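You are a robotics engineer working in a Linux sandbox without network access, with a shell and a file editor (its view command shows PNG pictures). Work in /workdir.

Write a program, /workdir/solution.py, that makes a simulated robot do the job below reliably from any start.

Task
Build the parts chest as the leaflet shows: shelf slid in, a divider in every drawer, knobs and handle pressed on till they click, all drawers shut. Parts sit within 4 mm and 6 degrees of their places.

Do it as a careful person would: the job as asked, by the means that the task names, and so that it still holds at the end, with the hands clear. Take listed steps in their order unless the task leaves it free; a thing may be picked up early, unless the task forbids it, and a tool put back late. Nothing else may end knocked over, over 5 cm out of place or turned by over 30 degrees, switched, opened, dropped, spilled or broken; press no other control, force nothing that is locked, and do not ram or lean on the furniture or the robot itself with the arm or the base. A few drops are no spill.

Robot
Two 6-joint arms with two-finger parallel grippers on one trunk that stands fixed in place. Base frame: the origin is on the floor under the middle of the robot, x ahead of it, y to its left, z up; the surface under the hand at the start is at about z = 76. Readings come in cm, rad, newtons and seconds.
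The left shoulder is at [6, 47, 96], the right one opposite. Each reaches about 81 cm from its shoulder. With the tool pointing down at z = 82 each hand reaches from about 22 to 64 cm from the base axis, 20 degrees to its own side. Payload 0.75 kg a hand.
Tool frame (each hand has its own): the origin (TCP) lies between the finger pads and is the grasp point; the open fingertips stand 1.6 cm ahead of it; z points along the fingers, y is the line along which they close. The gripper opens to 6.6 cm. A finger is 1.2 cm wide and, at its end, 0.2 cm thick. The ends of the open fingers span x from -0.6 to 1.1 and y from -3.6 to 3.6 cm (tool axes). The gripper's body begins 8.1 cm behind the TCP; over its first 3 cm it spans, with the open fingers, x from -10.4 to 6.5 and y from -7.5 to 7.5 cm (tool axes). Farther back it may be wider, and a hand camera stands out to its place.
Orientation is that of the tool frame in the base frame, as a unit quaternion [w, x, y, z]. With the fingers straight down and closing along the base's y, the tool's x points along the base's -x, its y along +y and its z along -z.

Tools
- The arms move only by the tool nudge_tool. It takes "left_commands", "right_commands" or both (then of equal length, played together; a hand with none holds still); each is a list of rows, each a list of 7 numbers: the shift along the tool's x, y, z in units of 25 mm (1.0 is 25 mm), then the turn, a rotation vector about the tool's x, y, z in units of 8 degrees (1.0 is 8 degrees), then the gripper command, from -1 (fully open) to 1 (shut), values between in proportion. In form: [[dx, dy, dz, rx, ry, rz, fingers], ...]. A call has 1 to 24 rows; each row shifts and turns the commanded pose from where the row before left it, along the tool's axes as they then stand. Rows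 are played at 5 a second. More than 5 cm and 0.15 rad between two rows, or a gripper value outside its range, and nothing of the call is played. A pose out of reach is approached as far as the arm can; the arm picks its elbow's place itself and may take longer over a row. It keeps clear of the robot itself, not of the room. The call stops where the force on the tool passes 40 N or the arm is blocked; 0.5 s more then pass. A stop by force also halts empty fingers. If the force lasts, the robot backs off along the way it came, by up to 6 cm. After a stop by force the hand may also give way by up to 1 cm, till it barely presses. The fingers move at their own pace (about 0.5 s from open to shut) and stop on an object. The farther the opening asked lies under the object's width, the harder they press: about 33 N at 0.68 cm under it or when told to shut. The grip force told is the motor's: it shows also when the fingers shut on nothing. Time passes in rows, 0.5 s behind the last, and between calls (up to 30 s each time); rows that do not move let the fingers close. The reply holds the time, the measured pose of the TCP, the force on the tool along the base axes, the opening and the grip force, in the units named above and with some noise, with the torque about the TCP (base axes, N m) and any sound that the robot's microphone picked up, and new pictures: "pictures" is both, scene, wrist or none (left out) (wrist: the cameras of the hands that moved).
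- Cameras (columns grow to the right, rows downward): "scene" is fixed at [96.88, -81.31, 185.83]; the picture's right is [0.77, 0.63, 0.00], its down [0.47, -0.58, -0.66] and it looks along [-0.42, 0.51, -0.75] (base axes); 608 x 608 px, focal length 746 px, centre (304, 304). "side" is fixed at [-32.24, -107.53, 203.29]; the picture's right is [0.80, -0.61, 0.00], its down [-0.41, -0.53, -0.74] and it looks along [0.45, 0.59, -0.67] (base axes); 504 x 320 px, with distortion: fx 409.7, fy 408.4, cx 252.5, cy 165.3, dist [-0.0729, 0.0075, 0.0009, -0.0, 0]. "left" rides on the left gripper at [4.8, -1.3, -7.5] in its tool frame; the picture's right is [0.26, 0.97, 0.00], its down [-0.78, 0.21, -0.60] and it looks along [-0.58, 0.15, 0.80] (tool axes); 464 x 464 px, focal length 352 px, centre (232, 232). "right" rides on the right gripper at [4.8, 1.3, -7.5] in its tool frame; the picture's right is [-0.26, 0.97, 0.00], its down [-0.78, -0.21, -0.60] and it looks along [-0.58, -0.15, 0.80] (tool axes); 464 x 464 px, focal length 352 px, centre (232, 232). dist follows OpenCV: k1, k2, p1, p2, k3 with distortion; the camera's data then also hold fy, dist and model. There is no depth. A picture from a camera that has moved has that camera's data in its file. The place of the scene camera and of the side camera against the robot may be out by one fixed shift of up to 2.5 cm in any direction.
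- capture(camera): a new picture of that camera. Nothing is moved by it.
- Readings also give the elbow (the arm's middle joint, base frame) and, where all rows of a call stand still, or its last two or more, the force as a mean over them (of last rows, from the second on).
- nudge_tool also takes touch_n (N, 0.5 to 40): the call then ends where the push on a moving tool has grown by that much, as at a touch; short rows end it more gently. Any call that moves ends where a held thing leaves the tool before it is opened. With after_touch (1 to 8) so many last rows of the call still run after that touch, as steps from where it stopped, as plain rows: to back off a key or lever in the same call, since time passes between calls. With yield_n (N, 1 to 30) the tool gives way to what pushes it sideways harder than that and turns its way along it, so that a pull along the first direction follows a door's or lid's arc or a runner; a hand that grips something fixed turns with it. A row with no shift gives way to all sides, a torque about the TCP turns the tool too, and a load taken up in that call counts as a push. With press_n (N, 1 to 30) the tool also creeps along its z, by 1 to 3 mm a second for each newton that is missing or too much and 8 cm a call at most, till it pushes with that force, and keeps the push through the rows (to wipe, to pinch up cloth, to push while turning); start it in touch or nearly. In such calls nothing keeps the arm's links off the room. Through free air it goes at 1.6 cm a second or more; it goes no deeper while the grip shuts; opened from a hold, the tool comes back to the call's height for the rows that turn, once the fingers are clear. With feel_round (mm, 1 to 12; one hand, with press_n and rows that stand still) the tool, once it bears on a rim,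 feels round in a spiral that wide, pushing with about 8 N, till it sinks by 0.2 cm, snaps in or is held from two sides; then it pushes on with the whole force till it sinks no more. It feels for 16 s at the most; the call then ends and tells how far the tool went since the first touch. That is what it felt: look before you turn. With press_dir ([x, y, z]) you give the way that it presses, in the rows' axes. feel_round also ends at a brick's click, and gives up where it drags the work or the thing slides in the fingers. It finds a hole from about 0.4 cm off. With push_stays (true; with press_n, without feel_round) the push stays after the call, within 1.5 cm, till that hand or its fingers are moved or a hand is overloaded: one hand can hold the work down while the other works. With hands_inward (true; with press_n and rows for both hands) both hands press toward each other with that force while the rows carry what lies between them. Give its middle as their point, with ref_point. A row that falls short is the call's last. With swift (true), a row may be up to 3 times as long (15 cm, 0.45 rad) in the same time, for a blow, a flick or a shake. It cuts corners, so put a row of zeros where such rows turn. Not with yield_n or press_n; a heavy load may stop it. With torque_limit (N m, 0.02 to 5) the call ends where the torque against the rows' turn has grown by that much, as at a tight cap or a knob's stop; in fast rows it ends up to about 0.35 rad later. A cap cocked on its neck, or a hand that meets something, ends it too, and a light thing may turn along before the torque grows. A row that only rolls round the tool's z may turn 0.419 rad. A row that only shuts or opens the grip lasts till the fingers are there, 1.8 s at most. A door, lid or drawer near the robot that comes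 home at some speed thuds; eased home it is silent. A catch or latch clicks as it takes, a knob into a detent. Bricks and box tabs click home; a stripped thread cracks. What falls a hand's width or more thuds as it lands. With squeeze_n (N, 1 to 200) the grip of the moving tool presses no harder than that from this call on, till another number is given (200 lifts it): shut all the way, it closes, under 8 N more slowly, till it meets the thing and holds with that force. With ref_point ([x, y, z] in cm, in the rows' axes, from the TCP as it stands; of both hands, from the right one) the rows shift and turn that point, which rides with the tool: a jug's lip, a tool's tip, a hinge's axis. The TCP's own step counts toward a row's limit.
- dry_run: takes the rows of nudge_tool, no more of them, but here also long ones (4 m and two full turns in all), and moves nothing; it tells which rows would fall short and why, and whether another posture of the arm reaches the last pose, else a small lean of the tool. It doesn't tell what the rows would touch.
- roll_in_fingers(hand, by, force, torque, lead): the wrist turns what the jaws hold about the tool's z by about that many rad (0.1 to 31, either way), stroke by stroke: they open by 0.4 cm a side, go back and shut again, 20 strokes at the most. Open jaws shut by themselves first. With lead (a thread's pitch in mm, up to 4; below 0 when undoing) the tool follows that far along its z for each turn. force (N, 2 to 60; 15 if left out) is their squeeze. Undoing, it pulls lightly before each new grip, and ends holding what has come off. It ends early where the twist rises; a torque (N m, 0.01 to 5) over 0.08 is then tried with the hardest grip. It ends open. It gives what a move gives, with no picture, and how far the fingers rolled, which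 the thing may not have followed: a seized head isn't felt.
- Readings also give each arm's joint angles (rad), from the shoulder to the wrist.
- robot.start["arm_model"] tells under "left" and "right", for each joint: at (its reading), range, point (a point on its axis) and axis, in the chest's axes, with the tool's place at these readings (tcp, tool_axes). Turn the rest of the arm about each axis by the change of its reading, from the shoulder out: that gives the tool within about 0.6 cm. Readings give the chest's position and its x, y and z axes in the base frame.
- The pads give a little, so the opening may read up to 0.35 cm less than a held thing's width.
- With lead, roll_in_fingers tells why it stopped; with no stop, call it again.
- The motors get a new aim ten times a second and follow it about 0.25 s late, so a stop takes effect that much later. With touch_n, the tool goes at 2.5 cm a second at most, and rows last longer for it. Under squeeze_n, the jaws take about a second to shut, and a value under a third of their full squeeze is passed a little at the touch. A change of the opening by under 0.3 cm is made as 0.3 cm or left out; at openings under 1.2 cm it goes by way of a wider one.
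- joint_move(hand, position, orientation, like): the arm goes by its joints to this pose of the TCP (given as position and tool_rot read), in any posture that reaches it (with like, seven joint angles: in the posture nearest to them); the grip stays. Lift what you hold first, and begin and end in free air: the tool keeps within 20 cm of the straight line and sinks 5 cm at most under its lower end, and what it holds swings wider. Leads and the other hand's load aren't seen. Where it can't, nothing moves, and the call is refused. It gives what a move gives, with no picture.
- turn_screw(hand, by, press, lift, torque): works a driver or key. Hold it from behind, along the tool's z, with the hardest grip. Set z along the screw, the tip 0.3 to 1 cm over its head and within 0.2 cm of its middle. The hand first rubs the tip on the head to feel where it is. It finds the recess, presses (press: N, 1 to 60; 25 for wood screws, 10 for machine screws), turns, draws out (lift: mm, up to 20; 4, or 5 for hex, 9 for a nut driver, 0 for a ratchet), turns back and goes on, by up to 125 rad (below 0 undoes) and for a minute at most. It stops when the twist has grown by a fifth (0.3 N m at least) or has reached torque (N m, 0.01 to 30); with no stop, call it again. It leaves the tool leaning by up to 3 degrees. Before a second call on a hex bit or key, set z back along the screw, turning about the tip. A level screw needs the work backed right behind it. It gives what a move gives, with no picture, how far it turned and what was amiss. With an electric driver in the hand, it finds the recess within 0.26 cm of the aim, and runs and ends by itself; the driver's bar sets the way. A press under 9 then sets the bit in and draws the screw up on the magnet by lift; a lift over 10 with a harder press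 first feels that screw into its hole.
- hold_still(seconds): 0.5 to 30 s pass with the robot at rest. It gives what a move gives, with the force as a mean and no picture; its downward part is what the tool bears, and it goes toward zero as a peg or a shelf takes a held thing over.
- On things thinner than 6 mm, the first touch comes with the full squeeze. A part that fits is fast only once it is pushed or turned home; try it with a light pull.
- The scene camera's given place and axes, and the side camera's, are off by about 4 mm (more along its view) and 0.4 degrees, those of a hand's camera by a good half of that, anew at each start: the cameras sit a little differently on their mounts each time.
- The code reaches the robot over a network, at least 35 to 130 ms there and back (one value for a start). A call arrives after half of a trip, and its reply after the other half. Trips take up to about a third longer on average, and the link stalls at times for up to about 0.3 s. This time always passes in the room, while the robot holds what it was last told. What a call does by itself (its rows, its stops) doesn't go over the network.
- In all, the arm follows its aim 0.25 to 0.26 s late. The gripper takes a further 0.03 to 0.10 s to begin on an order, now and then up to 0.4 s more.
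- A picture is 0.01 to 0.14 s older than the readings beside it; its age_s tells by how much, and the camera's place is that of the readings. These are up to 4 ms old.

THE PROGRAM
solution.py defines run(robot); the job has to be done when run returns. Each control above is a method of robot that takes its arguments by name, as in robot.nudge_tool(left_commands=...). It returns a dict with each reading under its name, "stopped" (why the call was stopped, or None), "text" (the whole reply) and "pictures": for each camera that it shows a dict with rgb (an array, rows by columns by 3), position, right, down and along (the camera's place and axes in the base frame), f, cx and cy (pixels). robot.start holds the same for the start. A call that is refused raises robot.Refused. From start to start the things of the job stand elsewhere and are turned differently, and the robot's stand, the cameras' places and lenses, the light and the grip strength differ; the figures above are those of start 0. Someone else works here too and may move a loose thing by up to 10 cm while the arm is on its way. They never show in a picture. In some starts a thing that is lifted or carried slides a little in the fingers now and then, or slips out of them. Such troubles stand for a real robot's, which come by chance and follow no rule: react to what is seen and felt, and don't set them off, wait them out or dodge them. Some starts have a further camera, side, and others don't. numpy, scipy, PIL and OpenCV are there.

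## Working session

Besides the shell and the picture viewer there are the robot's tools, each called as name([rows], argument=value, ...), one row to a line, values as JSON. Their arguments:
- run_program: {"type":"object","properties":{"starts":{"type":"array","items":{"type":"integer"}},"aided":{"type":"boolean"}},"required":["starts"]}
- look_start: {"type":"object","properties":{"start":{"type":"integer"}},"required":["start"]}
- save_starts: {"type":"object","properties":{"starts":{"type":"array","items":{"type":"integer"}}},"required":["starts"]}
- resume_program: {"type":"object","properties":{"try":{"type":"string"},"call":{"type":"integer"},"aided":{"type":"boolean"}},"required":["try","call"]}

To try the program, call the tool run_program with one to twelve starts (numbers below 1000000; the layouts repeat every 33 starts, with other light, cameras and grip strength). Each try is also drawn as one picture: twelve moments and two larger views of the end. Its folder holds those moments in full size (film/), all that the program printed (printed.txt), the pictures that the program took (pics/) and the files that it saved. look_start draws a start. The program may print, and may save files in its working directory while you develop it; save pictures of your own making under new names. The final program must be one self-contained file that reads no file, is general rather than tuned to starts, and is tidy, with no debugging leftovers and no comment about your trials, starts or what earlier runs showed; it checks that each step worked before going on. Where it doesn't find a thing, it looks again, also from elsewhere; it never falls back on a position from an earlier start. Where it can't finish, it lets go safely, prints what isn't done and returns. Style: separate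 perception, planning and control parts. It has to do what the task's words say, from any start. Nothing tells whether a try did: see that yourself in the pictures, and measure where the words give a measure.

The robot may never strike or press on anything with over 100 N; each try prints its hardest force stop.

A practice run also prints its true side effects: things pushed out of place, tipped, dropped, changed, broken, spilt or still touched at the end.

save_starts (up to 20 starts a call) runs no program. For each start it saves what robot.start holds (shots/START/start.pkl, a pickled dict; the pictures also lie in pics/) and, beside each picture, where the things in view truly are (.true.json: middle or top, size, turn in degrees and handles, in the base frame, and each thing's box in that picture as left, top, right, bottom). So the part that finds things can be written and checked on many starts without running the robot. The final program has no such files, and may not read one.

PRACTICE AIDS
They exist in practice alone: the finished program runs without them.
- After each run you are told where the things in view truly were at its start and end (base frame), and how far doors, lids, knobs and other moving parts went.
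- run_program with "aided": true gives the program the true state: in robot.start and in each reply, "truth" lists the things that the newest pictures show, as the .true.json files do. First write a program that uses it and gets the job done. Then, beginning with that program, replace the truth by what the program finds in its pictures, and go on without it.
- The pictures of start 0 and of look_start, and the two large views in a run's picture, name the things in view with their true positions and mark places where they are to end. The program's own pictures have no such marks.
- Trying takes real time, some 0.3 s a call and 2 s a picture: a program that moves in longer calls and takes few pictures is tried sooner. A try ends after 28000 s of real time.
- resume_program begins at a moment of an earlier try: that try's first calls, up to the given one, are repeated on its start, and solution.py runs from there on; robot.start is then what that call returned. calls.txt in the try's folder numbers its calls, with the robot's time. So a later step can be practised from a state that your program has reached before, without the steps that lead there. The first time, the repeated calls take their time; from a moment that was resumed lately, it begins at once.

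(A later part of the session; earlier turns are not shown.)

```bash
cd /workdir/dev && cat src/45_finding.py src/50_world.py src/52_grips.py
```

```text
# ---------------------------------------------------------------------------
# Perception: finding things by their colour in charts of the bench
# ---------------------------------------------------------------------------

WHOLE_BENCH = np.array([(30.0, -76.0), (86.0, 68.0)])


class Chart:
    """Several views laid over each other on a level grid; columns run along x and rows along y."""

    def __init__(self, views, area=WHOLE_BENCH, cell=0.35):
        self.views, self.corner, self.cell = views, np.array(area[0], float), cell
        self.size = tuple(int(count) for count in (area[1] - self.corner) / cell)
        self.places = self.corner + cell * np.stack(np.meshgrid(*map(np.arange, self.size)), -1)
        self.open = np.ones(self.size[::-1], bool)

    def share(self, stuff, height, prior=0.0):
        """How far the views agree that each cell at a height shows a stuff, and the weight of those views."""
        total, weight = np.zeros(self.open.shape, np.float32), np.zeros(self.open.shape, np.float32)
        for view in self.views:
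            homography = view.level_homography(self.corner, self.cell, TABLE_Z + height)
            columns, rows = (np.arange(count, dtype=np.float32) for count in self.size)
            depth = (homography[2, 0] * columns + homography[2, 2]).astype(np.float32) \
                + (homography[2, 1] * rows).astype(np.float32)[:, None]
            usable = view.clear if stuff == "green" else view.clear & (view.stuffs["green"] < 128)
            layers = warp(cv2.merge([view.stuffs[stuff] * usable, usable * 255]), homography, self.size)
            sharpness = np.where(depth > 1, 30 / np.maximum(depth, 18), 0) ** 3 / 255
            total += sharpness * layers[..., 0]
            weight += sharpness * layers[..., 1]
        return (total + 0.15 * prior) / (weight + 0.15) * self.open, weight

    def covered(self, outline):
        cells = np.round((np.asarray(outline)[:, :2] - self.corner) / self.cell * 16).astype(np.int32)
        return cv2.fillConvexPoly(np.zeros(self.open.shape, np.uint8), cv2.convexHull(cells), 1, shift=4) > 0

    def stencil(self, rectangles, yaw, radius):
        image = np.zeros((2 * radius + 1,) * 2, np.uint8)
        for x0, x1, y0, y1 in rectangles:
            corners = np.array([(x0, y0), (x1, y0), (x1, y1), (x0, y1)]) @ rot_z(yaw)[:2, :2].T
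            cv2.fillConvexPoly(image, np.round((corners / self.cell + radius) * 16).astype(np.int32), 255, shift=4)
        return image.astype(np.float32)

    def matches(self, share, inside, around, yaws, apart, most, least=0.3):
        """The best poses and scores of a pattern that has the stuff inside and none around it."""
        radius = int(np.max(np.hypot(*np.abs(np.array(around)).reshape(-1, 2, 2).max(2).T)) / self.cell) + 2
        best, turned = np.full(share.shape, -1, np.float32), np.zeros(share.shape)
        for yaw in yaws:
            core = self.stencil(inside, yaw, radius)
            rim = np.maximum(self.stencil(around, yaw, radius) - cv2.dilate(core, None), 0)
            score = cv2.filter2D(share, -1, core / core.sum() - rim / rim.sum(), borderType=cv2.BORDER_CONSTANT)
            turned[score > best] = yaw
            best = np.maximum(best, score)
        found = []
        while len(found) < most and best.max() > least:
            cell = np.unravel_index(best.argmax(), best.shape)
            found.append((flat_pose(*self.places[cell], turned[cell]), float(best[cell])))
            best[np.linalg.norm(self.places - self.places[cell], axis=2) < apart] = -1
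        return found

    def slabs(self, share, shape, most, least=0.3, rim=1.2, step=7.5):
        """Poses and scores of patches with a shape's outline."""
        x, y = shape.high[:2] - self.cell / 2
        return self.matches(share, [(-x, x, -y, y)], [(-x - rim, x + rim, -y - rim, y + rim)],
                            np.arange(-90, 90, step) * DEG, 1.8 * min(x, y), most, least)


def around(frame, reach):
    return frame[:2, 3] + np.array([[-reach], [reach]])


def nearest_views(views, frame, count):
    """The views that show a place, the closest first."""
    showing = [view for view in views if view.shows(frame[:3, 3] + Z)]
    return sorted(showing, key=lambda view: np.linalg.norm(view.camera[:3, 3] - frame[:3, 3]))[:count]


def facing_evidence(shape, marks, frame, views, others):
    """By how many pieces of edge the pictures bear out the marks of the front better than at the other end."""
    def evidence(candidate):
        support, count = edge_support(marks, candidate, views, [(shape, candidate), *others])
        return (support - 0.4) * count
    return evidence(frame) - evidence(turned(frame))


def facing(shape, marks, frame, views, others, bias=0.0):
    """The frame or its opposite, as the pictures show; bias counts for the one whose front is toward the robot."""
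    evidence = facing_evidence(shape, marks, frame, views, others) + bias * frame[0, 0]
    return frame if evidence > 0 else turned(frame)


def find_leaflet(chart):
    share = 1 - chart.share("bench", 0.3, prior=0.3)[0] ** 0.5
    found = chart.matches(share, [(0, 7, -20.5, 20.5)], [(-4, 7, -25, 25)], np.arange(-30, 31, 3) * DEG, 30, 1)
    if not found:
        return None
    frame = found[0][0] @ pose(axes=rot_y(LEAFLET_LEAN))
    return fit_edges(LEAFLET, frame, chart.views, level_ways(0.7, 1.5 * DEG))[0]


def find_case(chart, others):
    share = chart.share("green", CASE_TOP, prior=0.6)[0] ** 3
    for frame, _ in chart.slabs(share, CASE, 1):
        views = nearest_views(chart.views, shifted(frame, Z * 7), 8)
        frame = fit_edges(CASE, frame, views, level_ways(0.5, 3 * DEG) + tilting_ways(0.05, 0)[:1], others)[0]
        return facing(CASE, CASE_MARKS, frame, views, others)
    return None


def find_drawers(chart, others, most):
    found = []
    for frame, _ in chart.slabs(chart.share("steel", DRAWER_TOP)[0] ** 1.5, DRAWER, most + 3, rim=0.9):
        views = nearest_views(chart.views, frame, 4)
        frame, support, _ = fit_edges(DRAWER, frame, views, level_ways(0.3, 4 * DEG), others)
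        if support > 0.45:
            found.append((support, facing(DRAWER, DRAWER_MARKS, frame, views, others, 6.0)))
    return [frame for _, frame in sorted(found, key=lambda entry: -entry[0])[:most]]


def find_shelf(chart, others):
    """The shelf may lie on the bench, on its rest or half on it."""
    fits = []
    for flat, _ in chart.slabs(chart.share("steel", 1.2)[0], SHELF, 1):
        views = nearest_views(chart.views, flat, 4)
        ways = level_ways(0.4, 3 * DEG) + tilting_ways(0.5, 6 * DEG)
        fits += [fit_edges(SHELF, shifted(flat, Z * height), views, ways, others, (1.0, 0.5, 0.2))
                 for height in (0.3, 1.0, 1.7)]
    return best_fit(fits, 0.4)


def best_fit(fits, least):
    fits = [(support - 2 / count, frame) for frame, support, count in fits if support > least]
    return max(fits, key=lambda entry: entry[0])[1] if fits else None


def find_handle(chart, others):
    """The handle lies on its side, in the open."""
    share = np.sqrt(chart.share("steel", 0.6)[0])
    share = np.maximum(share - cv2.morphologyEx(share, cv2.MORPH_OPEN, np.ones((int(2.2 / chart.cell),) * 2)), 0)
    bars = [(-0.2, 0.2, -3.2, 3.2), (0.5, 2.6, 3.8, 4.2), (0.5, 2.6, -4.2, -3.8)]
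    ways = level_ways(0.25, 4 * DEG) + tilting_ways(0.15, 3 * DEG)
    fits = []
    for flat, score in chart.matches(share, bars, [(-1.5, 4.2, -5.4, 5.4)], np.arange(0, 360, 7.5) * DEG, 3, 4, 0.15):
        frame = flat @ HANDLE_LYING
        frame, support, count = fit_edges(HANDLE, frame, nearest_views(chart.views, frame, 4), ways, others)
        fits.append((frame, support * (0.5 + score), count))
    return best_fit(fits, 0.35)


def find_knobs(chart, most):
    share = chart.share("red", KNOB_RADIUS)[0]
    found = chart.matches(share, [(-0.5, 0.5, -0.5, 0.5)], [(-2.2, 2.2, -2.2, 2.2)], [0.0], 1.6, most, least=0.4)
    return [aim_knob(nearest_views(chart.views, flat, 4), flat) for flat, _ in found]


def aim_knob(views, near):
    """The pose of a knob that lies on its side: the red middle, and the way its steel pin points."""
    chart = Chart(views, around(near, 2.6), 0.1)
    red, steel = chart.share("red", KNOB_RADIUS)[0], chart.share("steel", KNOB_RADIUS)[0]
    weights = red ** 4 * (np.linalg.norm(chart.places - near[:2, 3], axis=2) < 1.6) + 1e-9
    middle = np.tensordot(weights, chart.places, 2) / weights.sum()
    offsets = chart.places - middle
    pin = steel ** 2 * (np.abs(np.linalg.norm(offsets, axis=2) - 1.3) < 0.3)
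    bearings = np.arctan2(offsets[..., 1], offsets[..., 0])
    yaws = np.arange(0, 360, 6) * DEG
    scores = np.array([np.sum(pin * np.exp(12 * np.cos(bearings - yaw) - 12)) for yaw in yaws])
    peaks = np.flatnonzero((scores >= np.roll(scores, 1)) & (scores >= np.roll(scores, -1)))
    fits = [fit_edges(KNOB, flat_pose(*middle, yaws[peak], TABLE_Z + KNOB_RADIUS) @ pose(X * KNOB_LENGTH / 2),
                      views[:2], level_ways(0.12, 7 * DEG), count=160)
            for peak in sorted(peaks, key=lambda index: -scores[index])[:3]]
    return max(fits, key=lambda fit: fit[1])[0]


def find_woodwork(chart):
    """The two strips, the rack and the shelf's rest, as far as they show."""
    found = []
    share = np.sqrt(chart.share("wood", 1.3, prior=0.1)[0])
    share[chart.places[..., 1] > 30] = 0
    for shape in (LONG_STRIP, RACK, SHORT_STRIP):
        filled = cv2.morphologyEx(share, cv2.MORPH_CLOSE, np.ones((4, 4))) if shape is RACK else share
        for frame, _ in chart.slabs(filled, shape, 1, step=4):
            frame = fit_edges(shape, frame, nearest_views(chart.views, frame, 4), level_ways(0.3, 2 * DEG))[0]
            share[chart.covered(footprint(shape, frame, 1.2))] = 0
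            found.append((shape, frame))
    rails = [(-3.8, 3.8, 4.4, 5.7), (-3.8, 3.8, -5.7, -4.4), (-1, 1, -4.4, 4.4)]
    rests = chart.matches(share, rails, [(-5, 5, -7, 7)], np.arange(-90, 90, 5) * DEG, 9, 1, 0.25)
    return found + [(REST, frame) for frame, _ in rests]


def footprint(shape, frame, margin=0.0):
    bounds = zip(shape.low - margin, shape.high + margin)
    return apply(frame, list(itertools.product(*bounds)))[:, :2]


def find_bench_edge(chart):
    """The x at which the bench begins."""
    profile = np.median(chart.share("bench", 0, prior=0.5)[0], axis=0)
    xs = chart.places[0, :, 0]
    return float(np.max(xs[(profile < 0.6) & (xs < 44)], initial=xs[0])) + chart.cell


def find_clutter(chart, things, edge):
    """Places of whatever else stands on the bench; its height is not known."""
    share, weight = chart.share("bench", 1.0, prior=0.5)
    foreign = (share < 0.3) & (weight > 0.2) & (chart.places[..., 0] > edge + 8) & chart.open
    for shape, frame in things:
        foreign &= ~chart.covered(footprint(shape, frame, 3.5))
    _, labels, sizes, _ = cv2.connectedComponentsWithStats(foreign.astype(np.uint8))
    return chart.places[foreign & (sizes[labels, cv2.CC_STAT_AREA] * chart.cell ** 2 > 25)]


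def find_things(views):
    """Shapes and poses of all that stands loose on the bench, the bench's edge and the clutter."""
    chart, open_chart = Chart(views), Chart(views)
    things = []

    def add(shape, frames, margin=0.6):
        for frame in frames:
            if frame is not None:
                things.append((shape, frame))
                open_chart.open &= ~chart.covered(footprint(shape, frame, margin))

    edge = find_bench_edge(chart)
    leaflet = find_leaflet(chart)
    if leaflet is not None:
        things.append((LEAFLET, leaflet))
        chart.open &= ~chart.covered(apply(leaflet, [(x, y, 0) for x in (2, 40) for y in (-24, 24)]))
        open_chart.open &= chart.open
    add(CASE, [find_case(open_chart, [])])
    tall = [entry for entry in things if entry[0] is CASE]
    things += find_woodwork(open_chart)
    things += [(KNOB, frame) for frame in find_knobs(open_chart, 6)]
    add(SHELF, [find_shelf(open_chart, tall)])
    add(DRAWER, find_drawers(open_chart, tall, 6), 1.0)
    add(HANDLE, [find_handle(open_chart, tall)])
    return things, edge, find_clutter(chart, things, edge)
# ---------------------------------------------------------------------------
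# Planning: what stands where, and what is in the way
# ---------------------------------------------------------------------------


class Thing:
    """A loose thing or a part of one. The frames of its fitted parts are told in its own."""

    def __init__(self, shape, frame):
        self.shape, self.frame, self.fitted = shape, frame, []
        self.seat, self.home = None, False

    def placed(self, frame=None):
        frame = self.frame if frame is None else frame
        return [(self.shape, frame)] + [entry for part in self.fitted for entry in part.placed(frame @ part.frame)]

    @property
    def look(self):
        """The shape that it shows. Drawers have too much play in their bays to serve as marks of the case."""
        whole = self.shape
        for part in self.fitted:
            whole = whole.joined(part.look, part.frame[:3, 3], part.home and part.shape not in (DRAWER, HANDLE))
        return whole

    def parts(self, shape):
        return [part for part in self.fitted if part.shape is shape]

    @property
    def underside(self):
        return np.vstack([apply(seat, shape.underside) for shape, seat in self.placed(np.eye(4))
                          if shape is self.shape or shape is KNOB])


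class World:
    def __init__(self, things, edge, clutter):
        self.things, self.edge, self.clutter = things, edge, clutter

    def all(self, shape):
        return [thing for thing in self.things if thing.shape is shape]

    def placed(self, *without):
        return [entry for thing in self.things if thing not in without for entry in thing.placed()]

    def fit(self, part, target, seat, short=0 * Z):
        self.things.remove(part)
        part.seat, part.frame, part.home = seat, shifted(seat, short), not np.any(short)
        target.fitted.append(part)

    def relief(self, *without):
        return Relief(self.placed(*without), self.clutter)


class Relief:
    """The height of all that stands on the bench, on a grid."""

    CELL, CORNER, SIZE = 0.2, np.array([26.0, -80.0]), (310, 780)

    def __init__(self, placed, clutter):
        self.heights = np.zeros(self.SIZE[::-1], np.float32)
        cells = self.cells(clutter)
        self.heights[cells[1], cells[0]] = 60
        self.heights = cv2.dilate(self.heights, np.ones((15, 15), np.uint8))
        slabs = []
        for shape, frame in placed:
            boxes = zip(shape.centres, shape.halves)
            if shape is LEAFLET:
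                boxes = [((4, 0, z), (4, 21, 1)) for z in range(1, 31, 2)]
            elif shape is DRAWER:
                boxes = [(shape.middle, shape.high - shape.middle)]
            for centre, half in boxes:
                corners = apply(frame, centre + half * np.array(list(itertools.product((-1, 1), repeat=3))))
                slabs.append((corners[:, 2].max() - TABLE_Z, corners[:, :2]))
        standing = np.zeros_like(self.heights)
        for height, outline in sorted(slabs, key=lambda slab: slab[0]):
            cells = np.round((outline - self.CORNER) / self.CELL * 16).astype(np.int32)
            cv2.fillConvexPoly(standing, cv2.convexHull(cells), float(height), shift=4)
        self.heights = np.maximum(self.heights, standing)
        self.widened = {}

    def cells(self, points):
        return [np.clip((points[..., axis] - self.CORNER[axis]) / self.CELL + 0.5, 0, self.SIZE[axis] - 1)
                .astype(np.int32) for axis in (0, 1)]

    def under(self, points, reach):
        """The greatest height within a level distance of each point."""
        radius = round(reach / self.CELL)
        if radius not in self.widened:
            disc = cv2.getStructuringElement(cv2.MORPH_ELLIPSE, (2 * radius + 1,) * 2)
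            self.widened[radius] = cv2.dilate(self.heights, disc)
        columns, rows = self.cells(points)
        return self.widened[radius][rows, columns]

    def clears(self, frames, points, margin, radius=0.0, floor=0.0):
        """For each frame, whether balls round these of its points keep a margin from the things.

        From the bare bench they need only keep the distance floor.
        """
        points = apply_each(frames, points)
        heights = self.under(points, margin + radius)
        return np.all(points[..., 2] - radius - TABLE_Z >= np.where(heights > 0, heights + margin, floor), axis=1)

    def clears_hand(self, tools, opening, margin, floor=0.0):
        return (self.clears(tools, finger_points(round(opening, 1)), margin, floor=floor)
                & self.clears(tools, BALLS, 0.3 + margin, BALL_RADIUS, 0.5))

    def crowding(self, tools, opening):
        """A cost for the hand's nearness to things, infinite where it would touch them."""
        costs = np.where(self.clears_hand(tools, opening, 0.0), 4.0, np.inf)
        for margin, cost in ((0.4, 1.2), (1.0, 0.0)):
            fits = np.flatnonzero(costs < np.inf)
            costs[fits[self.clears_hand(tools[fits], opening, margin)]] = cost
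        return costs
# ---------------------------------------------------------------------------
# Planning: the ways to hold each part
# ---------------------------------------------------------------------------


class Grip:
    """The tool's pose in a part's frame, given by the fingertips' place and angles in degrees."""

    def __init__(self, tips, yaw, pitch, width, opening, cost=0.0, lean=0.0, resting=np.eye(4)):
        self.pose = inverse(resting) @ pose(tips, tool_axes(yaw * DEG, pitch * DEG, lean * DEG)) @ pose(-FINGERTIP)
        self.tips, self.yaw, self.pitch, self.lean = np.array(tips, float), yaw, pitch, lean
        self.width, self.opening, self.cost = width, opening, cost


def lowest_tips(pitch, gap):
    """The height of the fingertips' middle when their lower corner is a gap above a surface."""
    return gap + 0.5 * abs(math.sin(pitch * DEG))


CASE_GRIPS = [Grip((0, y, CASE_TOP + lowest_tips(pitch, 0.05)), yaw, pitch, 1.4, 3.2,
                   pitch / 25 + abs(math.cos(yaw * DEG)))
              for y in (-SOCKET_Y, SOCKET_Y) for yaw in range(0, 360, 30) for pitch in (0, 20, 35)]

SHELF_GRIPS = [Grip((x * math.cos(yaw * DEG), y, SHELF_PLATE + lowest_tips(pitch, 0.15)), yaw, pitch, 0.12, 2.0,
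                    abs(lean) / 2.5 + abs(x) / 5 + 2 * (pitch > 45), lean)
               for y in (-RIB_Y, RIB_Y) for yaw in (0, 180) for lean in (0, -8, 8, -16, 16)
               for x, pitch in ((0, 0), (0, 20), (0, 40), (-2.7, 25), (-2.7, 40), (-2.7, 50))]

DIVIDER_GRIPS = [Grip((0, 0, DIVIDER_TOP - 1.1), yaw, pitch, 0.16, 1.8, pitch / 20)
                 for yaw in (90, -90) for pitch in (0, 15, 30)]

DRAWER_GRIPS = [Grip((x * math.cos(yaw * DEG), 0, z), yaw, pitch, 5.1, 6.2, abs(x) / 5 + (z > 2) * 2 + (pitch < 0))
                for yaw in (0, 180) for z in (1.4, 2.4)
                for x, pitch in ((2.3, -20), (2.3, 0), (0, 0), (0.5, 20), (1, 40), (-2.6, 25), (-2.6, 42))]

KNOB_GRIPS = [Grip((-0.85 + 0.4 * math.sin(pitch * DEG) * math.cos(yaw * DEG), 0,
                    lowest_tips(pitch, 0.2) - KNOB_RADIUS), yaw, pitch, 1.6, opening, (pitch < 0) + (opening < 3))
              for yaw in (0, 180) for pitch in (-20, 0, 22, 40) for opening in (3.2, 2.4)]

LEG_GRIPS = [Grip((BAR_Z - 0.95 + 0.35 * math.sin(pitch * DEG), y, lowest_tips(pitch, 0.05)), yaw,
                  pitch * math.cos(yaw * DEG), 0.95, 2.0, (25 - pitch) / 10, resting=HANDLE_LYING)
             for y in (-SOCKET_Y, SOCKET_Y) for yaw in (0, 180) for pitch in (15, 25)]
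HANDLE_GRIPS = LEG_GRIPS + [Grip((0, y, lowest_tips(pitch, 0.05)), yaw, pitch, 0.93, 2.4, abs(y) / 2,
                                 resting=HANDLE_LYING) for y in (-1.8, 0, 1.8) for yaw in (-90, 90) for pitch in (0, 20)]
BAR_GRIPS = [Grip((0, 0, BAR_Z - 0.9), yaw, pitch, 0.93, 2.6, abs(pitch) / 20)
             for yaw in (-90, 90) for pitch in (-15, 0, 15, 30)]

GRIPS = {CASE: CASE_GRIPS, SHELF: SHELF_GRIPS, DIVIDER: DIVIDER_GRIPS, DRAWER: DRAWER_GRIPS, KNOB: KNOB_GRIPS,
         HANDLE: HANDLE_GRIPS}
RESTING = {CASE: np.eye(4), SHELF: np.eye(4), DRAWER: np.eye(4), KNOB: pose(Z * KNOB_RADIUS), HANDLE: HANDLE_LYING}
```

```bash
cd /workdir/dev && cat src/55_routes.py src/57_fittings.py src/60_control.py
```

```text
# ---------------------------------------------------------------------------
# Planning: routes by which parts get from grip to grip, and the hands' paths
# ---------------------------------------------------------------------------

HOVER = 3.5
MOVE_PRICE = 8.0


class Blocked(Failure):
    """No route brings a thing where it is needed."""

    def __init__(self, thing):
        super().__init__(f"no way to bring the {thing.shape.name} where it is needed")
        self.thing = thing


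def hovering(tools):
    """The poses from which the hand goes down to these."""
    return shifted(tools, HOVER * (0.5 * Z - 0.5 * tools[..., :3, 2]))


def pose_costs(arm, relief, tools, opening):
    """What it costs a hand to come down to each pose."""
    costs = arm.strain(tools)
    reached = np.flatnonzero(costs < np.inf)
    costs[reached] = (np.maximum(costs[reached], arm.strain(hovering(tools[reached])))
                      + relief.crowding(tools[reached], opening))
    return costs


def grip_costs(arm, relief, frames, grips):
    """A table of costs, with a row for each frame of the part and a column for each grip."""
    return np.stack([pose_costs(arm, relief, frames @ grip.pose, grip.opening) + grip.cost for grip in grips], 1)


def way_costs(ways, relief, frames):
    """For each frame of a part, the costs of the ways (arm, grip, cost of going on) to take it."""
    return np.stack([pose_costs(arm, relief, frames @ grip.pose, grip.opening) + grip.cost + onward
                     for arm, grip, onward in ways], 1)


def readiness(ways, relief, frames):
    return way_costs(ways, relief, frames).min(1)


def free_spots(world, relief, thing, step=2.0):
    """Frames at which the thing can be put down on the bare bench, and a cost for those that are tight or far."""
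    places = np.stack(np.meshgrid(np.arange(world.edge + 3, 68, step), np.arange(-62, 52, step)), -1).reshape(-1, 2)
    places = np.c_[places, np.zeros(len(places))]
    places = places[relief.under(places, 1.0) == 0]
    frames = np.vstack([shifted(np.tile(flat_pose(0, 0, yaw * DEG) @ RESTING[thing.shape], (len(places), 1, 1)), places)
                        for yaw in range(0, 360, 15 if thing.shape is CASE else 30)])
    points = apply_each(frames, thing.underside)
    free = (points[..., 0].min(1) > world.edge + 1.0) & (relief.under(points, 0.8).max(1) == 0)
    frames = frames[free]
    way = np.linalg.norm(frames[:, :3, 3] - thing.frame[:3, 3], axis=1)
    return frames, 1.5 * (relief.under(points[free], 2.0).max(1) > 0) + way / 12


def plan_move(arms, world, thing, worth):
    """The first move (arm, grip, spot) of the cheapest route to a good place, or None to leave the thing be.

    worth gives the cost of going on from each of an array of frames, among the things of a relief.
    """
    relief = world.relief(thing)
    staying = worth(relief, thing.frame[None])[0]
    if staying < MOVE_PRICE:
        return None
    holds = [(arm, grip) for arm in arms for grip in GRIPS[thing.shape]]
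    taking = np.array([grip_costs(arm, relief, thing.frame[None], [grip])[0, 0] for arm, grip in holds])
    spots, spot_costs = free_spots(world, relief, thing)
    to_go = worth(relief, spots) + spot_costs + MOVE_PRICE

    def costs_at(chosen, wanted):
        table = np.full((len(spots), len(holds)), np.inf)
        for index in np.flatnonzero(wanted):
            table[chosen, index] = grip_costs(holds[index][0], relief, spots[chosen], holds[index][1:])[:, 0]
        return table

    totals = taking + costs_at(to_go < np.inf, taking < np.inf) + to_go[:, None]
    if min(staying, np.min(totals, initial=np.inf)) > 2.5 * MOVE_PRICE and taking.min() < np.inf:
        costs = costs_at(slice(None), np.ones(len(holds)))
        for _ in range(3):
            onward = np.min(costs + to_go[:, None], axis=0, initial=np.inf)
            to_go = np.minimum(to_go, np.min(costs + onward, axis=1) + spot_costs + MOVE_PRICE)
        totals = taking + costs + to_go[:, None]
    if min(staying, np.min(totals, initial=np.inf)) == np.inf:
        raise Blocked(thing)
    if staying <= np.min(totals, initial=np.inf):
        return None
    spot, hold = np.unravel_index(totals.argmin(), totals.shape)
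    return (*holds[hold], spots[spot])


def plan_put(arm, world, thing, hold, opening, worth):
    """The best spot at which a hand can put down what it holds."""
    relief = world.relief(thing)
    spots, costs = free_spots(world, relief, thing)
    costs += pose_costs(arm, relief, spots @ inverse(hold), opening)
    good = np.flatnonzero(costs < np.inf)
    if not len(good):
        raise Failure(f"no room to put down the {thing.shape.name}")
    return spots[good[np.argmin(costs[good] + np.minimum(worth(relief, spots[good]), 3 * MOVE_PRICE))]]


def straight(start, end, step=3.5):
    whole = difference(start, end)
    count = int(max(np.linalg.norm(whole[:3]) / step, np.linalg.norm(whole[3:]) / 0.13)) + 1
    return np.array([nudged(start, whole * (index + 1) / count) for index in range(count)])


def sweeps(arm, start, end):
    """Ways between two poses that turn about the vertical, the short and the long way round."""
    turn = end[:3, :3] @ start[:3, :3].T
    short = math.atan2(turn[1, 0] - turn[0, 1], turn[0, 0] + turn[1, 1])
    tilt = rotation_vector(rot_z(-short) @ turn)
    for angle in (short, short - math.copysign(2 * math.pi, short)):
        count = int(max(distance(start, end) / 3.5, (abs(angle) + np.linalg.norm(tilt)) / 0.13)) + 1
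        tools = [pose(start[:3, 3] + share * (end[:3, 3] - start[:3, 3]),
                      rot_z(share * angle) @ rotation(share * tilt) @ start[:3, :3])
                 for share in np.arange(1, count + 1) / count]
        yield np.array([arm.within_reach(tool, 59.8) for tool in tools[:-1]] + [end])


def swing(arm, start, end):
    """The way between two poses on which all joints turn evenly."""
    first, last = arm.solve(start), arm.solve(end)
    if np.isnan([first, last]).any():
        return end[None]
    count = int(np.sum(np.abs(last - first) * (14, 14, 10, 5, 7, 5))) + 1
    return np.array([arm.forward(first + (last - first) * (index + 1) / count) for index in range(count)])


def plan_path(arm, relief, start, goal, opening, load=None, level_load=False):
    """Tool poses from start to goal over the things between: legs at whose ends the hand should pause.

    load is the underside of what the hand holds, in the tool's frame; that is carried level and low.
    """
    def clear(tools, margin):
        free = relief.clears_hand(tools, opening, margin, margin)
        return free if load is None else free & relief.clears(tools, load, margin, floor=min(margin, 0.8))

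    def smooth(tools):
        q = arm.solve(np.vstack([start[None], tools]))
        return np.all(arm.room(q[1:]) > 0.02) and np.all(np.abs(np.diff(q, axis=0)) < 0.5) and np.all(q[1:, 4] > 0.1)

    levels = sorted({start[2, 3], goal[2, 3], *(min(start[2, 3], goal[2, 3]) + np.array([1.5, 3, 5, 8, 12, 17, 24]))})
    for margin in (1.4, 0.6):
        for level in levels:
            up, over = (arm.within_reach(shifted(end, Z * (level - end[2, 3]))) if level > end[2, 3] else end
                        for end in (start, goal))
            rise = [straight(start, up)] if up is not start else []
            fall = [straight(over, goal)] if over is not goal else []
            for middle in itertools.chain(sweeps(arm, up, over), [] if level_load else [swing(arm, up, over)]):
                legs = [*rise, middle, *fall]
                between = np.vstack([up[None], middle])
                if not smooth(np.vstack(legs)) or not clear(between, margin).all():
                    continue
                if all(clear(leg[:-1], 0.0).all() for leg in rise + fall):
                    return legs
    raise Failure(f"no clear path for the {arm.side} hand")
# ---------------------------------------------------------------------------
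# Planning: where the parts belong and how the hands get them there
# ---------------------------------------------------------------------------

SHELF_SEAT = pose((0.05, 0, CASE_LEDGE))
DIVIDER_SEAT = pose(GROOVE)
KNOB_SEAT = pose(HOLE)
BAYS = [pose((0.1, y, z)) for z in (CASE_FLOOR, CASE_LEDGE + SHELF_PLATE) for y in (-BAY_PITCH, 0, BAY_PITCH)]
HANDLE_SEAT = pose((0, 0, SOCKET_TOP))
MOUTH_GAP = 1.0


def twins(seat):
    """The seats of a part that is the same either way round."""
    return [seat, turned(seat)]


def shortfall(tool, opening):
    """How far a tool pose, given in the case's frame, has to be drawn back to stay before the case's front."""
    fingers, balls = apply(tool, finger_points(round(opening, 1))), apply(tool, BALLS) + BALL_RADIUS * (X - Z)
    points = np.vstack([fingers[fingers[:, 2] < CASE_TOP + 1], balls[balls[:, 2] < SOCKET_TOP]])
    return max(0.0, np.max(points[:, 0], initial=-np.inf) - CASE_FRONT + 0.4)


def slide_stations(shape, seat, grip):
    """Tool poses in the case's frame at which a part starts to slide in and at which it is let go."""
    tool = seat @ grip.pose
    short = shortfall(tool, grip.opening)
    if seat[0, 3] - short < CASE_FRONT + 1.0:
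        return []
    return [shifted(tool, -X * back) for back in (seat[0, 3] + shape.high[0] - CASE_FRONT + MOUTH_GAP, short)]


def station_costs(arm, relief, targets, stations, opening):
    """For each frame of the target, the cost of working at the most awkward of some tool poses on it."""
    if not stations:
        return np.full(len(targets), np.inf)
    costs = np.max([arm.strain(targets @ station) for station in stations], axis=0)
    reached = np.flatnonzero(costs < np.inf)
    costs[reached] += np.max([relief.crowding(targets[reached] @ station, opening) for station in stations], axis=0)
    return costs


def slide_costs(arm, relief, cases, shape, seats, grips):
    """The cost of sliding a part into the case: a row for each frame of the case and a column for each grip."""
    return np.stack([np.min([station_costs(arm, relief, cases, slide_stations(shape, seat, grip), grip.opening)
                             for seat in seats], axis=0) for grip in grips], 1)


def divider_costs(arm, relief, drawers, grip):
    """The cost of setting a divider into drawers at these frames, either way round."""
    return np.min([pose_costs(arm, relief, drawers @ seat @ grip.pose, grip.opening)
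                   for seat in twins(DIVIDER_SEAT)], axis=0)


def body_balls(arm, tool, opening):
    """Centres and radii of balls that cover a hand and its forearm."""
    fingers = finger_points(round(opening, 1))
    centres = [apply(tool, BALLS), apply(tool, fingers)]
    radii = [np.full(len(BALLS), BALL_RADIUS), np.zeros(len(fingers))]
    if arm is not None:
        elbow, wrist = arm.chain(arm.solve(tool))[2][2:4]
        centres.append(np.linspace(wrist, elbow, 8))
        radii.append(np.full(8, 4.5))
    return np.vstack(centres), np.concatenate(radii)


def gap_between(first, second):
    (centres_a, radii_a), (centres_b, radii_b) = first, second
    return float(np.min(np.linalg.norm(centres_a[:, None] - centres_b, axis=2) - radii_a[:, None] - radii_b))


def plan_watch(arm, relief, blockers, bodies, sights, bearings):
    """A pose from which an open hand's camera sees most of some points, best along one of the bearings.

    blockers are the solids that may hide them, bodies the balls of the other arm that it has to keep off.
    """
    middle = sights.mean(0)
    options = list(itertools.product(np.arange(-180, 180, 15) * DEG, (-10, 5, 20, 35), (0, -25, 25), (17, 21, 26, 32)))
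    tools = np.array([pose(axes=tool_axes(yaw, pitch * DEG, lean * DEG)) for yaw, pitch, lean, _ in options])
    reach = np.array([option[3] for option in options])
    rays = (tools @ arm.mount)[:, :3, :3] @ unit([0, -0.12, 1])
    eyes = middle - rays * reach[:, None]
    tools[:, :3, 3] = eyes - tools[:, :3, :3] @ arm.mount[:3, 3]
    costs = arm.strain(tools) + reach / 4 + 6 * (1 - np.max(rays @ np.transpose(bearings), axis=1))
    costs[~relief.clears_hand(tools, 6.6, 1.6, 1.6)] = np.inf
    best = (np.inf, None)
    for index in np.argsort(costs):
        if costs[index] >= best[0]:
            break
        gap = min(gap_between(body_balls(arm, tools[index], 6.6), body) for body in bodies)
        if gap > 4:
            best = min(best, (costs[index] + 12 * blockers.hide(eyes[index], sights).mean(), index))
    if best[1] is None:
        raise Failure(f"the {arm.side} hand finds no place to watch from")
    return tools[best[1]]


def meeting_rolls(drawer_tool, knob_tool):
    """The rolls of the knob at which the two hands pass each other, with a cost for each.

    The tools' poses are given in the frames of the parts that they hold.
    """
    holder = body_balls(None, drawer_tool, 5.1)
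    gaps = {roll: gap_between(holder, body_balls(None, KNOB_SEAT @ pose(axes=rot_x(roll * DEG)) @ knob_tool, 3.2))
            for roll in (-60, -45, -30, 30, 45, 60)}
    return [(roll, abs(roll) / 25 + max(0.0, 4.0 - gap)) for roll, gap in gaps.items() if gap > 2.0]


def plan_meeting(holder, presser, relief, drawer_tool, knob_tool):
    """Where in the air two hands best press a knob on: the cost, the drawer's frame and the knob's seat."""
    level = np.array([flat_pose(x, y, yaw * DEG, TABLE_Z + height) for x in (38, 41, 44, 47)
                      for y in (0, 8, 16) for yaw in range(60, 121, 15) for height in (4.5, 6.5, 9, 13)])
    best = (np.inf, None, None)
    for (roll, cost), share in itertools.product(meeting_rolls(drawer_tool, knob_tool), (0, 0.5)):
        frames = level @ pose(axes=rot_x(-share * roll * DEG))
        seat = KNOB_SEAT @ pose(axes=rot_x(roll * DEG))
        totals = (cost + share + (frames[:, 2, 3] - TABLE_Z) / 3
                  + station_costs(holder, relief, frames, [drawer_tool, shifted(drawer_tool, -3 * X)], 6.6)
                  + station_costs(presser, relief, frames, [shifted(seat @ knob_tool, X * x) for x in (-4, 3)], 3.2))
        totals[~relief.clears(frames, DRAWER.underside, 1.2, floor=1.2)] = np.inf
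        best = min(best, (totals.min(), frames[totals.argmin()], seat), key=lambda entry: entry[0])
    return best
# ---------------------------------------------------------------------------
# Control: one hand, steered in its true pose against friction and sag
# ---------------------------------------------------------------------------

FULL_OPENING = 6.6
FRICTION_LAG = np.array([0.0045, 0.011, 0.0035, 0.004, 0.002, 0.004])
MOVE_COST = np.array([4.0, 10.0, 4.0, 4.0, 3.0, 2.0])
STIFFNESS = np.array([85.0, 180.0, 250.0, 45.0, 90.0, 20.0]) * 100
MAX_ROWS = 24


class Hand:
    """Keeps track of where a hand is and where its motors aim, and moves it."""

    def __init__(self, rig, side, start):
        self.rig, self.side = rig, side
        self.arm = Arm(side, start)
        self.read(start)
        self.aim = self.motors.copy()
        self.sag, self.push = np.zeros(6), np.zeros(6)
        self.set_opening(self.opening)
        self.held = self.hold = None

    def read(self, reply):
        self.motors = self.arm.motor_angles(reply)
        self.opening = reply[self.side + "_opening"]
        self.squeeze = reply[self.side + "_gripper_force"]
        self.force = np.array(reply[self.side + "_wrist_force"], float)

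    @property
    def q(self):
        return self.motors + self.arm.offsets

    @property
    def tool(self):
        return self.arm.forward(self.q)

    def joints_for(self, tools):
        q = self.arm.solve(np.array(tools))
        if np.any(self.arm.room(q) < -0.03):
            raise Failure(f"the {self.side} hand cannot reach {np.round(tools[-1][:3, 3], 1)}")
        return q

    def rows_through(self, aims):
        """Rows that take the motors' aim through these joint angles."""
        rows, last = [], self.arm.forward(self.aim)
        for aim in aims:
            goal = self.arm.forward(aim)
            whole = difference(last, goal)
            parts = int(max(np.linalg.norm(whole[:3]) / 4.9, np.linalg.norm(whole[3:]) / 0.147)) + 1
            for _ in range(parts):
                step = np.r_[last[:3, :3].T @ whole[:3] / 2.5, last[:3, :3].T @ whole[3:] / (8 * DEG)]
                rows.append([*map(float, step / parts), float(self.grip)])
                last = nudged(last, whole / parts)
            self.aim = aim
        return rows

    def aims_along(self, path):
        """Motor aims for a path of true joint angles: each leads its joint by what friction holds back."""
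        aims, last = [], self.q
        lead = np.clip(self.aim + self.sag - self.push - self.motors, -FRICTION_LAG, FRICTION_LAG)
        for q in path:
            moving = np.abs(q - last) > 0.0007
            lead = np.where(moving, FRICTION_LAG * np.sign(q - last), 0.6 * lead)
            aims.append(q - self.arm.offsets - self.sag + self.push + lead)
            last = np.where(moving, q, last)
        self.lead = lead
        return aims

    def learn_sag(self, share):
        """Joints that were led to their place show by their miss how far they hang."""
        led = np.abs(self.lead) >= FRICTION_LAG
        self.sag += np.where(led, share, 0.0) * (self.motors - self.aim + self.lead - self.sag)

    def rows_along(self, legs):
        """Rows along legs of true tool poses, with a pause after each."""
        aims = iter(self.aims_along(self.joints_for(np.vstack(legs))))
        return [row for leg in legs for row in self.rows_through([next(aims) for _ in leg]) + self.still(1)]

    def follow(self, legs, **options):
        return self.rig.follow({self: legs}, **options)

    def move(self, goal, step=2.0, **options):
        return self.follow([straight(self.tool, goal, step)], **options)

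    def still(self, count):
        return [[0.0] * 6 + [float(self.grip)]] * count

    def correction(self, goal, within, point, loose, turn):
        """The cheapest change of the joints that takes a point of the tool to its place; None if it is there.

        Along the direction loose the point may be farther off.
        """
        scale = np.diag([0, 0, 0, 1 / turn, 1 / turn, 1 / turn])
        scale[:3, :3] = (np.eye(3) - 0.7 * np.outer(loose, loose)) / within
        here = self.tool @ pose(point)
        miss = scale @ difference(here, goal @ pose(point))
        if np.linalg.norm(miss[:3]) < 1 and np.linalg.norm(miss[3:]) < 1:
            return None
        slopes = scale @ self.arm.jacobian(self.q, here[:3, 3])
        return np.linalg.solve(slopes.T @ slopes + np.diag((6 * MOVE_COST) ** 2), slopes.T @ miss)

    def settle(self, goal, within=0.1, tries=6, point=FINGERTIP, loose=0 * Z, turn=1.0 * DEG):
        """Corrects until a point of the tool is that near its place."""
        for _ in range(tries):
            change = self.correction(goal, within, point, loose, turn)
            if change is None:
                return
            self.rig.play({self: self.rows_through(self.aims_along([self.q + change]))})
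            self.learn_sag(0.5)

    def rows_to_push(self, force, point):
        """Rows that offset the motors' aim so that the tool exerts a force at a point."""
        push = self.arm.jacobian(self.q, point)[:3].T @ force / STIFFNESS
        aims = [self.aim + (push - self.push) * share for share in (1 / 3, 2 / 3, 1)]
        self.push = push
        return self.rows_through(aims)

    def set_opening(self, width):
        self.grip = float(np.clip(1 - 2 * width / FULL_OPENING, -1, 1))

    def open_to(self, width, **options):
        self.set_opening(width)
        return self.rig.play({self: self.still(1)}, **options)

    def look(self):
        return self.rig.look(self)[0]


class Rig:
    """The robot with both its hands."""

    def __init__(self, robot):
        self.robot = robot
        self.hands = {side: Hand(self, side, robot.start) for side in SIDES}
        self.left, self.right = self.hands["left"], self.hands["right"]

    def play(self, rows, pictures="none", **options):
        """Plays rows of one or both hands, in as many calls as that takes, until one is stopped."""
        count = max(map(len, rows.values()))
        rows = {hand: own + hand.still(count - len(own)) for hand, own in rows.items()}
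        for first in range(0, count, MAX_ROWS):
            commands = {hand.side + "_commands": own[first:first + MAX_ROWS] for hand, own in rows.items()}
            last = first + MAX_ROWS >= count
            reply = self.robot.nudge_tool(**commands, pictures=pictures if last else "none", **options)
            for hand in self.hands.values():
                hand.read(reply)
            if reply["stopped"] or "out of reach" in reply["text"]:
                for hand in rows:
                    hand.aim, hand.push = hand.motors.copy(), np.zeros(6)
                reply["stopped"] = reply["stopped"] or "out of reach"
                break
        return reply

    def follow(self, paths, rest=0, **options):
        """Moves one or both hands through free air."""
        reply = self.play({hand: hand.rows_along(legs) + hand.still(rest) for hand, legs in paths.items()}, **options)
        if not reply["stopped"]:
            for hand in paths:
                hand.learn_sag(0.7)
        return reply

    def views(self, reply):
        return [View(reply["pictures"][side], hand.arm, hand.motors, hand.opening)
                for side, hand in self.hands.items() if side in reply["pictures"]]

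    def look(self, *hands):
        return self.views(self.play({hand: hand.still(1) for hand in hands}, pictures="wrist"))
```

```bash
cd /workdir/dev && cat src/70_skills.py src/75_docking.py
```

```text
# ---------------------------------------------------------------------------
# Control: looking for things, taking them and putting them down
# ---------------------------------------------------------------------------

# TCP x, distance to the hand's own side, z; then yaw, pitch and lean toward the middle, in degrees
TOUR = [((36, 3, 101), (5, 0, 0)), ((44, 8, 101), (55, 5, 0)), ((50, 12, 98), (-70, -10, 22)),
        ((50, 12, 102), (35, 14, 0)), ((33, 18, 102), (10, -16, 0)), ((51, 22, 103), (25, 0, 0)),
        ((45, 30, 94), (120, -12, -25)), ((33, 33, 102), (10, -18, 0)), ((43, 42, 103), (15, 10, 0)),
        ((42, 60, 99), (85, -8, -12)), ((35, 54, 102), (0, -10, 6)), ((43, 40, 95), (-80, -5, 12))]
PARKED = ((30, 38, 104), (15, 0, 0))


def stop_pose(hand, stop):
    (x, y, z), (yaw, pitch, lean) = stop
    sign = hand.arm.sign
    return pose((x, sign * y, z), tool_axes(-sign * yaw * DEG, pitch * DEG, -sign * lean * DEG))


class Lost(Failure):
    """A thing is not where it was believed to be."""

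    def __init__(self, thing):
        super().__init__(f"the {thing.shape.name} is not where it was")
        self.thing = thing


class Worker:
    """The robot with what it knows of the bench."""

    def __init__(self, rig):
        self.rig, self.world = rig, None
        self.left, self.right = rig.left, rig.right
        self.arms = [self.left.arm, self.right.arm]

    def tour(self):
        views = []
        for stops in zip(TOUR, TOUR[6:] + TOUR[:6]):
            paths = {hand: [swing(hand.arm, hand.tool, stop_pose(hand, stop))]
                     for hand, stop in zip((self.right, self.left), stops)}
            views += self.rig.views(self.rig.follow(paths, rest=2, pictures="wrist"))
        return views

    def first_survey(self):
        views = self.tour()
        keep("tour", views)
        log("calibration", calibrate({arm.side: arm for arm in self.arms}, views))
        for arm in self.arms:
            arm.bench_colour = bench_colour([view for view in views if view.arm is arm])
        placed, edge, clutter = find_things(views)
        self.world = World([Thing(*entry) for entry in placed], edge, clutter)
        for rack in self.world.all(RACK):
            self.world.things += [Thing(DIVIDER, rack.frame @ pose((0, y, 0.8), rot_z(math.pi / 2)))
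                                  for y in 3.2 * np.arange(-2.5, 3)]
        for hand in (self.left, self.right):
            self.park(hand)

    def other(self, hand):
        return self.left if hand is self.right else self.right

    def travel(self, hand, goal, **options):
        if self.other(hand).held is None and abs(goal[1, 3] - hand.arm.shoulder[1]) > 12:
            self.park(self.other(hand))
        load = None if hand.held is None else apply(hand.hold, hand.held.underside)
        opening = hand.opening if hand.held else max(hand.opening, (1 - hand.grip) / 2 * FULL_OPENING)
        relief = self.world.relief(self.left.held, self.right.held)
        legs = plan_path(hand.arm, relief, hand.tool, goal, opening, load,
                         hand.held is not None and hand.held.shape in (CASE, DRAWER))
        reply = hand.follow(legs, **options)
        if reply["stopped"]:
            raise Failure(reply["stopped"])
        return reply

    def park(self, hand):
        if distance(hand.tool, stop_pose(hand, PARKED)) > 5:
            self.travel(hand, stop_pose(hand, PARKED))

    def blockers(self, view, *without):
        """What may hide things in a picture, but for the fingers of the hand that took it."""
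        return ([entry for entry in self.world.placed(*without) if entry[0] in (CASE, DRAWER, SHELF, DIVIDER)]
                + [(hand_shape(round(hand.opening, 1)), hand.tool) for hand in (self.left, self.right)
                   if hand.arm is not view.arm])

    def measure(self, thing, view, shift=0.3, turn=3 * DEG):
        """Sharpens the pose of a thing that is not in a hand."""
        frame = thing.frame
        if thing.shape is KNOB:
            frame = aim_knob([view], frame @ pose(-X * KNOB_LENGTH / 2))
        ways = level_ways(shift, turn) + (tilting_ways(0.15, 1.5 * DEG) if thing.shape in (SHELF, HANDLE)
                                          else tilting_ways(0.08, 0.2 * DEG))
        frame, support, count = fit_widely(thing.look, frame, [view], ways, self.blockers(view, thing))
        log("measure", thing.shape.name, desc(frame), dd(thing.frame, frame), round(support, 2), count)
        shot("m", view, thing.placed(frame))
        if support < 0.5:
            raise Lost(thing)
        thing.frame = frame

    def measure_hold(self, hand, view=None):
        view, thing = view or hand.look(), hand.held
        frame = view.tool @ hand.hold
        ways = held_ways(view.tool, frame, 0.2, 3 * DEG)
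        fitted, support, count = fit_widely(thing.look, frame, [view], ways, self.blockers(view, thing))
        log("hold", thing.shape.name, dd(frame, fitted), round(support, 2), count, hand.opening)
        shot("h", view, thing.placed(fitted))
        hand.hold = inverse(view.tool) @ fitted
        thing.frame = fitted

    def close_on(self, hand, thing, grip):
        hand.set_opening(grip.opening)
        views = self.rig.views(self.travel(hand, hovering(thing.frame @ grip.pose), rest=1, pictures="wrist"))
        self.measure(thing, views[0])
        goal = thing.frame @ grip.pose
        near = blend(goal, hovering(goal), 0.7 if thing.shape is DRAWER else 0.5)
        hand.move(near)
        hand.settle(near, 0.15, 3)
        hand.move(goal, 1.0)
        hand.settle(goal, 0.15, 3)
        log("at grip", dd(goal, hand.tool))
        hand.open_to(0)
        st(hand, "closed")
        if not -0.45 < hand.opening - grip.width < 0.25:
            raise Failure(f"missed the {thing.shape.name}")
        hand.held, hand.hold = thing, inverse(hand.tool) @ thing.frame
        off = difference(hand.hold, inverse(grip.pose))
        hand.hold = nudged(inverse(grip.pose), -off * (1, 0, 1, 0, 1, 0))

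    def take(self, hand, thing, grip, lift=1.8):
        log("TAKE", thing.shape.name, hand.side, grip.tips, grip.yaw, grip.pitch, grip.lean)
        self.close_on(hand, thing, grip)
        reply = hand.move(hand.arm.within_reach(shifted(hand.tool, Z * lift)), 1.0, rest=1, pictures="wrist")
        self.measure_hold(hand, self.rig.views(reply)[0])

    def let_go(self, hand, opening):
        hand.open_to(opening)
        hand.held = hand.hold = None
        hand.move(hand.arm.within_reach(hovering(hand.tool)))

    def put(self, hand, frame, opening):
        thing = hand.held
        log("PUT", thing.shape.name, desc(frame))
        above = hand.arm.within_reach(shifted(frame @ inverse(hand.hold), Z * 1.6))
        self.measure_hold(hand, self.rig.views(self.travel(hand, above, rest=1, pictures="wrist"))[0])
        goal = frame @ inverse(hand.hold)
        hand.move(shifted(goal, Z * 0.4), 1.0)
        hand.move(shifted(goal, -Z * 0.1), 0.5)
        landed = hand.tool @ hand.hold
        thing.frame = nudged(frame, difference(frame, landed) * (1, 1, 0, 0, 0, 1))
        self.let_go(hand, opening)

    def shift(self, thing, worth):
        """Moves a thing, in as many moves as that takes, to a place where worth is low."""
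        for _ in range(5):
            move = plan_move(self.arms, self.world, thing, worth)
            if move is None:
                return
            arm, grip, spot = move
            self.take(self.rig.hands[arm.side], thing, grip)
            self.put(self.rig.hands[arm.side], spot, grip.opening)
        raise Blocked(thing)

    def bring(self, thing, onward):
        """Makes a thing ready to be taken in one of the ways (arm, grip, cost of going on); returns that way."""
        self.shift(thing, functools.partial(readiness, onward))
        arm, grip, _ = onward[int(way_costs(onward, self.world.relief(thing), thing.frame[None]).argmin())]
        return self.rig.hands[arm.side], grip
# ---------------------------------------------------------------------------
# Control: bringing a held part into its seat by sight
# ---------------------------------------------------------------------------


class Docking:
    """Steers the part in a hand to its seat on a target that stands on the bench or is in the other hand.

    way is the direction in which it goes in, and lead its foremost point. The two arms' ideas of
    the room differ a little: anchor is the target's frame as the part's own hand sees it.
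    """

    def __init__(self, worker, hand, target, seat, way, lead):
        self.worker, self.hand, self.part, self.target = worker, hand, hand.held, target
        self.seat, self.way, self.lead = seat, way, np.array(lead, float)
        self.anchor, self.doubt = target.frame, 1.0
        self.other = worker.other(hand)
        self.watched = self.other.held is target

    def goal(self, offset):
        """The tool's pose with the part at an offset from its seat."""
        return self.anchor @ shifted(self.seat, offset) @ inverse(self.hand.hold)

    def offset(self):
        """How far the leading point is from its seated place, along the target's axes."""
        self.follow_target()
        here = inverse(self.anchor) @ self.hand.tool @ self.hand.hold
        return apply(here, self.lead) - apply(self.seat, self.lead)

    def follow_target(self):
        if self.other.held is self.target:
            frame = self.other.tool @ self.other.hold
            self.anchor, self.target.frame = frame @ inverse(self.target.frame) @ self.anchor, frame

    def post_watcher(self, offsets, sights, bearings):
        """Sends the free hand to look at some points of the target, best along one of the bearings."""
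        hand, watcher, world = self.hand, self.other, self.worker.world
        tools = [self.goal(offset) for offset in offsets]
        blockers = Solids(world.placed(self.part) + self.part.placed(tools[0] @ hand.hold)
                          + [(hand_shape(round(hand.opening, 1)), tools[0])])
        bodies = [body_balls(hand.arm, tool, hand.opening) for tool in [hand.tool] + tools]
        goal = plan_watch(watcher.arm, world.relief(self.part), blockers, bodies, apply(self.anchor, sights),
                          np.array([self.anchor[:3, :3] @ unit(bearing) for bearing in bearings]))
        log("WATCH", dd(self.anchor, goal @ watcher.arm.mount)[:3])
        watcher.set_opening(FULL_OPENING)
        self.worker.travel(watcher, goal)
        self.watched = True

    def sight(self, spread):
        """Measures the part and the target in the pictures of both hands; returns the pictures."""
        hand, other, part, target = self.hand, self.other, self.part, self.target
        views = self.worker.rig.look(*[hand, other][:1 + self.watched])
        self.follow_target()
        part.frame = hand.tool @ hand.hold
        slides = held_ways(hand.tool, part.frame, 0.15, 2 * DEG)
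        moves = (held_ways(other.tool, target.frame, 0.15, 2 * DEG) if other.held is target
                 else level_ways(spread, 8 * spread * DEG) + tilting_ways(0.06, 0.15 * DEG))
        apart, none = free_ways(0.15 * self.doubt, 0.35 * DEG * self.doubt), np.zeros((6, 6))
        part_ways, target_ways = np.vstack([slides, none, none]), np.vstack([none, moves, none])
        anchor_ways = np.vstack([none, moves, ways_about(apart, part.frame, self.anchor)])
        sightings = []
        for view in views:
            if view.arm is hand.arm:
                pair = [(part.look, part.frame, part_ways), (target.look, self.anchor, anchor_ways)]
            else:
                pair = [(part.look, target.frame @ inverse(self.anchor) @ part.frame,
                         np.vstack([slides, none, -apart])), (target.look, target.frame, target_ways)]
            others = self.worker.blockers(view, part, target)
            sightings += [(shape, frame, view, others + [before[:2]], ways)
                          for (shape, frame, ways), before in zip(pair, pair[::-1])]
        mix, qualities = fit_together(sightings)
        if not any(support > 0.55 and count >= 10 for support, count in qualities[1::2]):
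            raise Lost(target)
        part.frame = nudged(part.frame, mix @ part_ways)
        target.frame, self.anchor = nudged(target.frame, mix @ target_ways), nudged(self.anchor, mix @ anchor_ways)
        if not self.watched:
            target.frame = self.anchor
        hand.hold = inverse(hand.tool) @ part.frame
        if other.held is target:
            other.hold = inverse(other.tool) @ target.frame
        self.doubt = max(0.5, 0.7 * self.doubt)
        report(self, views)
        return views

    def move(self, offset, step=0.8):
        self.follow_target()
        reply = self.hand.move(self.goal(offset), step)
        if reply["stopped"]:
            raise Failure(reply["stopped"])

    def steer(self, offset):
        """Moves the part to an offset from its seat, with its leading point exactly on the line."""
        self.follow_target()
        if distance(self.hand.tool, self.goal(offset)) > 0.5:
            self.move(offset)
        self.hand.settle(self.goal(offset), 0.06, 6, apply(self.hand.hold, self.lead),
                         self.anchor[:3, :3] @ self.way, 0.6 * DEG)
        log("steer", self.offset() - offset)

    def enter(self, mouth, bite, play, rise=0 * Z):
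        """Takes the leading point a bite past the mouth, which lies that far before the seat.

        It has entered when it is seen past the mouth and off the line by less than play.
        """
        for _ in range(5):
            for gap, spread in ((0.8, 0.25), (0.35, 0.1)):
                self.sight(spread)
                self.steer(rise - self.way * (mouth + gap))
            self.move(rise - self.way * (mouth - bite), 0.4)
            self.sight(0.25)
            offset = self.offset() - rise
            depth = offset @ self.way
            log("ENTERED", round(depth + mouth, 2), "of", bite, offset - depth * self.way)
            if depth + mouth > 0.5 * bite and np.linalg.norm(offset - depth * self.way) < play:
                return
            self.move(rise + offset - self.way * (depth + mouth + 1.2))
        raise Failure(f"the {self.part.shape.name} does not go in")

    def push(self, force):
        """Presses the part along its way with about that force, or pulls at it; tells if it clicked."""
        way, point = self.anchor[:3, :3] @ self.way, apply(self.hand.tool @ self.hand.hold, self.lead)
        rows = {self.hand: self.hand.rows_to_push(force * way, point)}
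        if self.other.held is self.target:
            rows[self.other] = self.other.rows_to_push(-force * way, point)
        reply = self.worker.rig.play(rows)
        log("PUSH", force, self.offset(), self.hand.force, self.other.force, extras(reply))
        return "click" in reply["text"]
```

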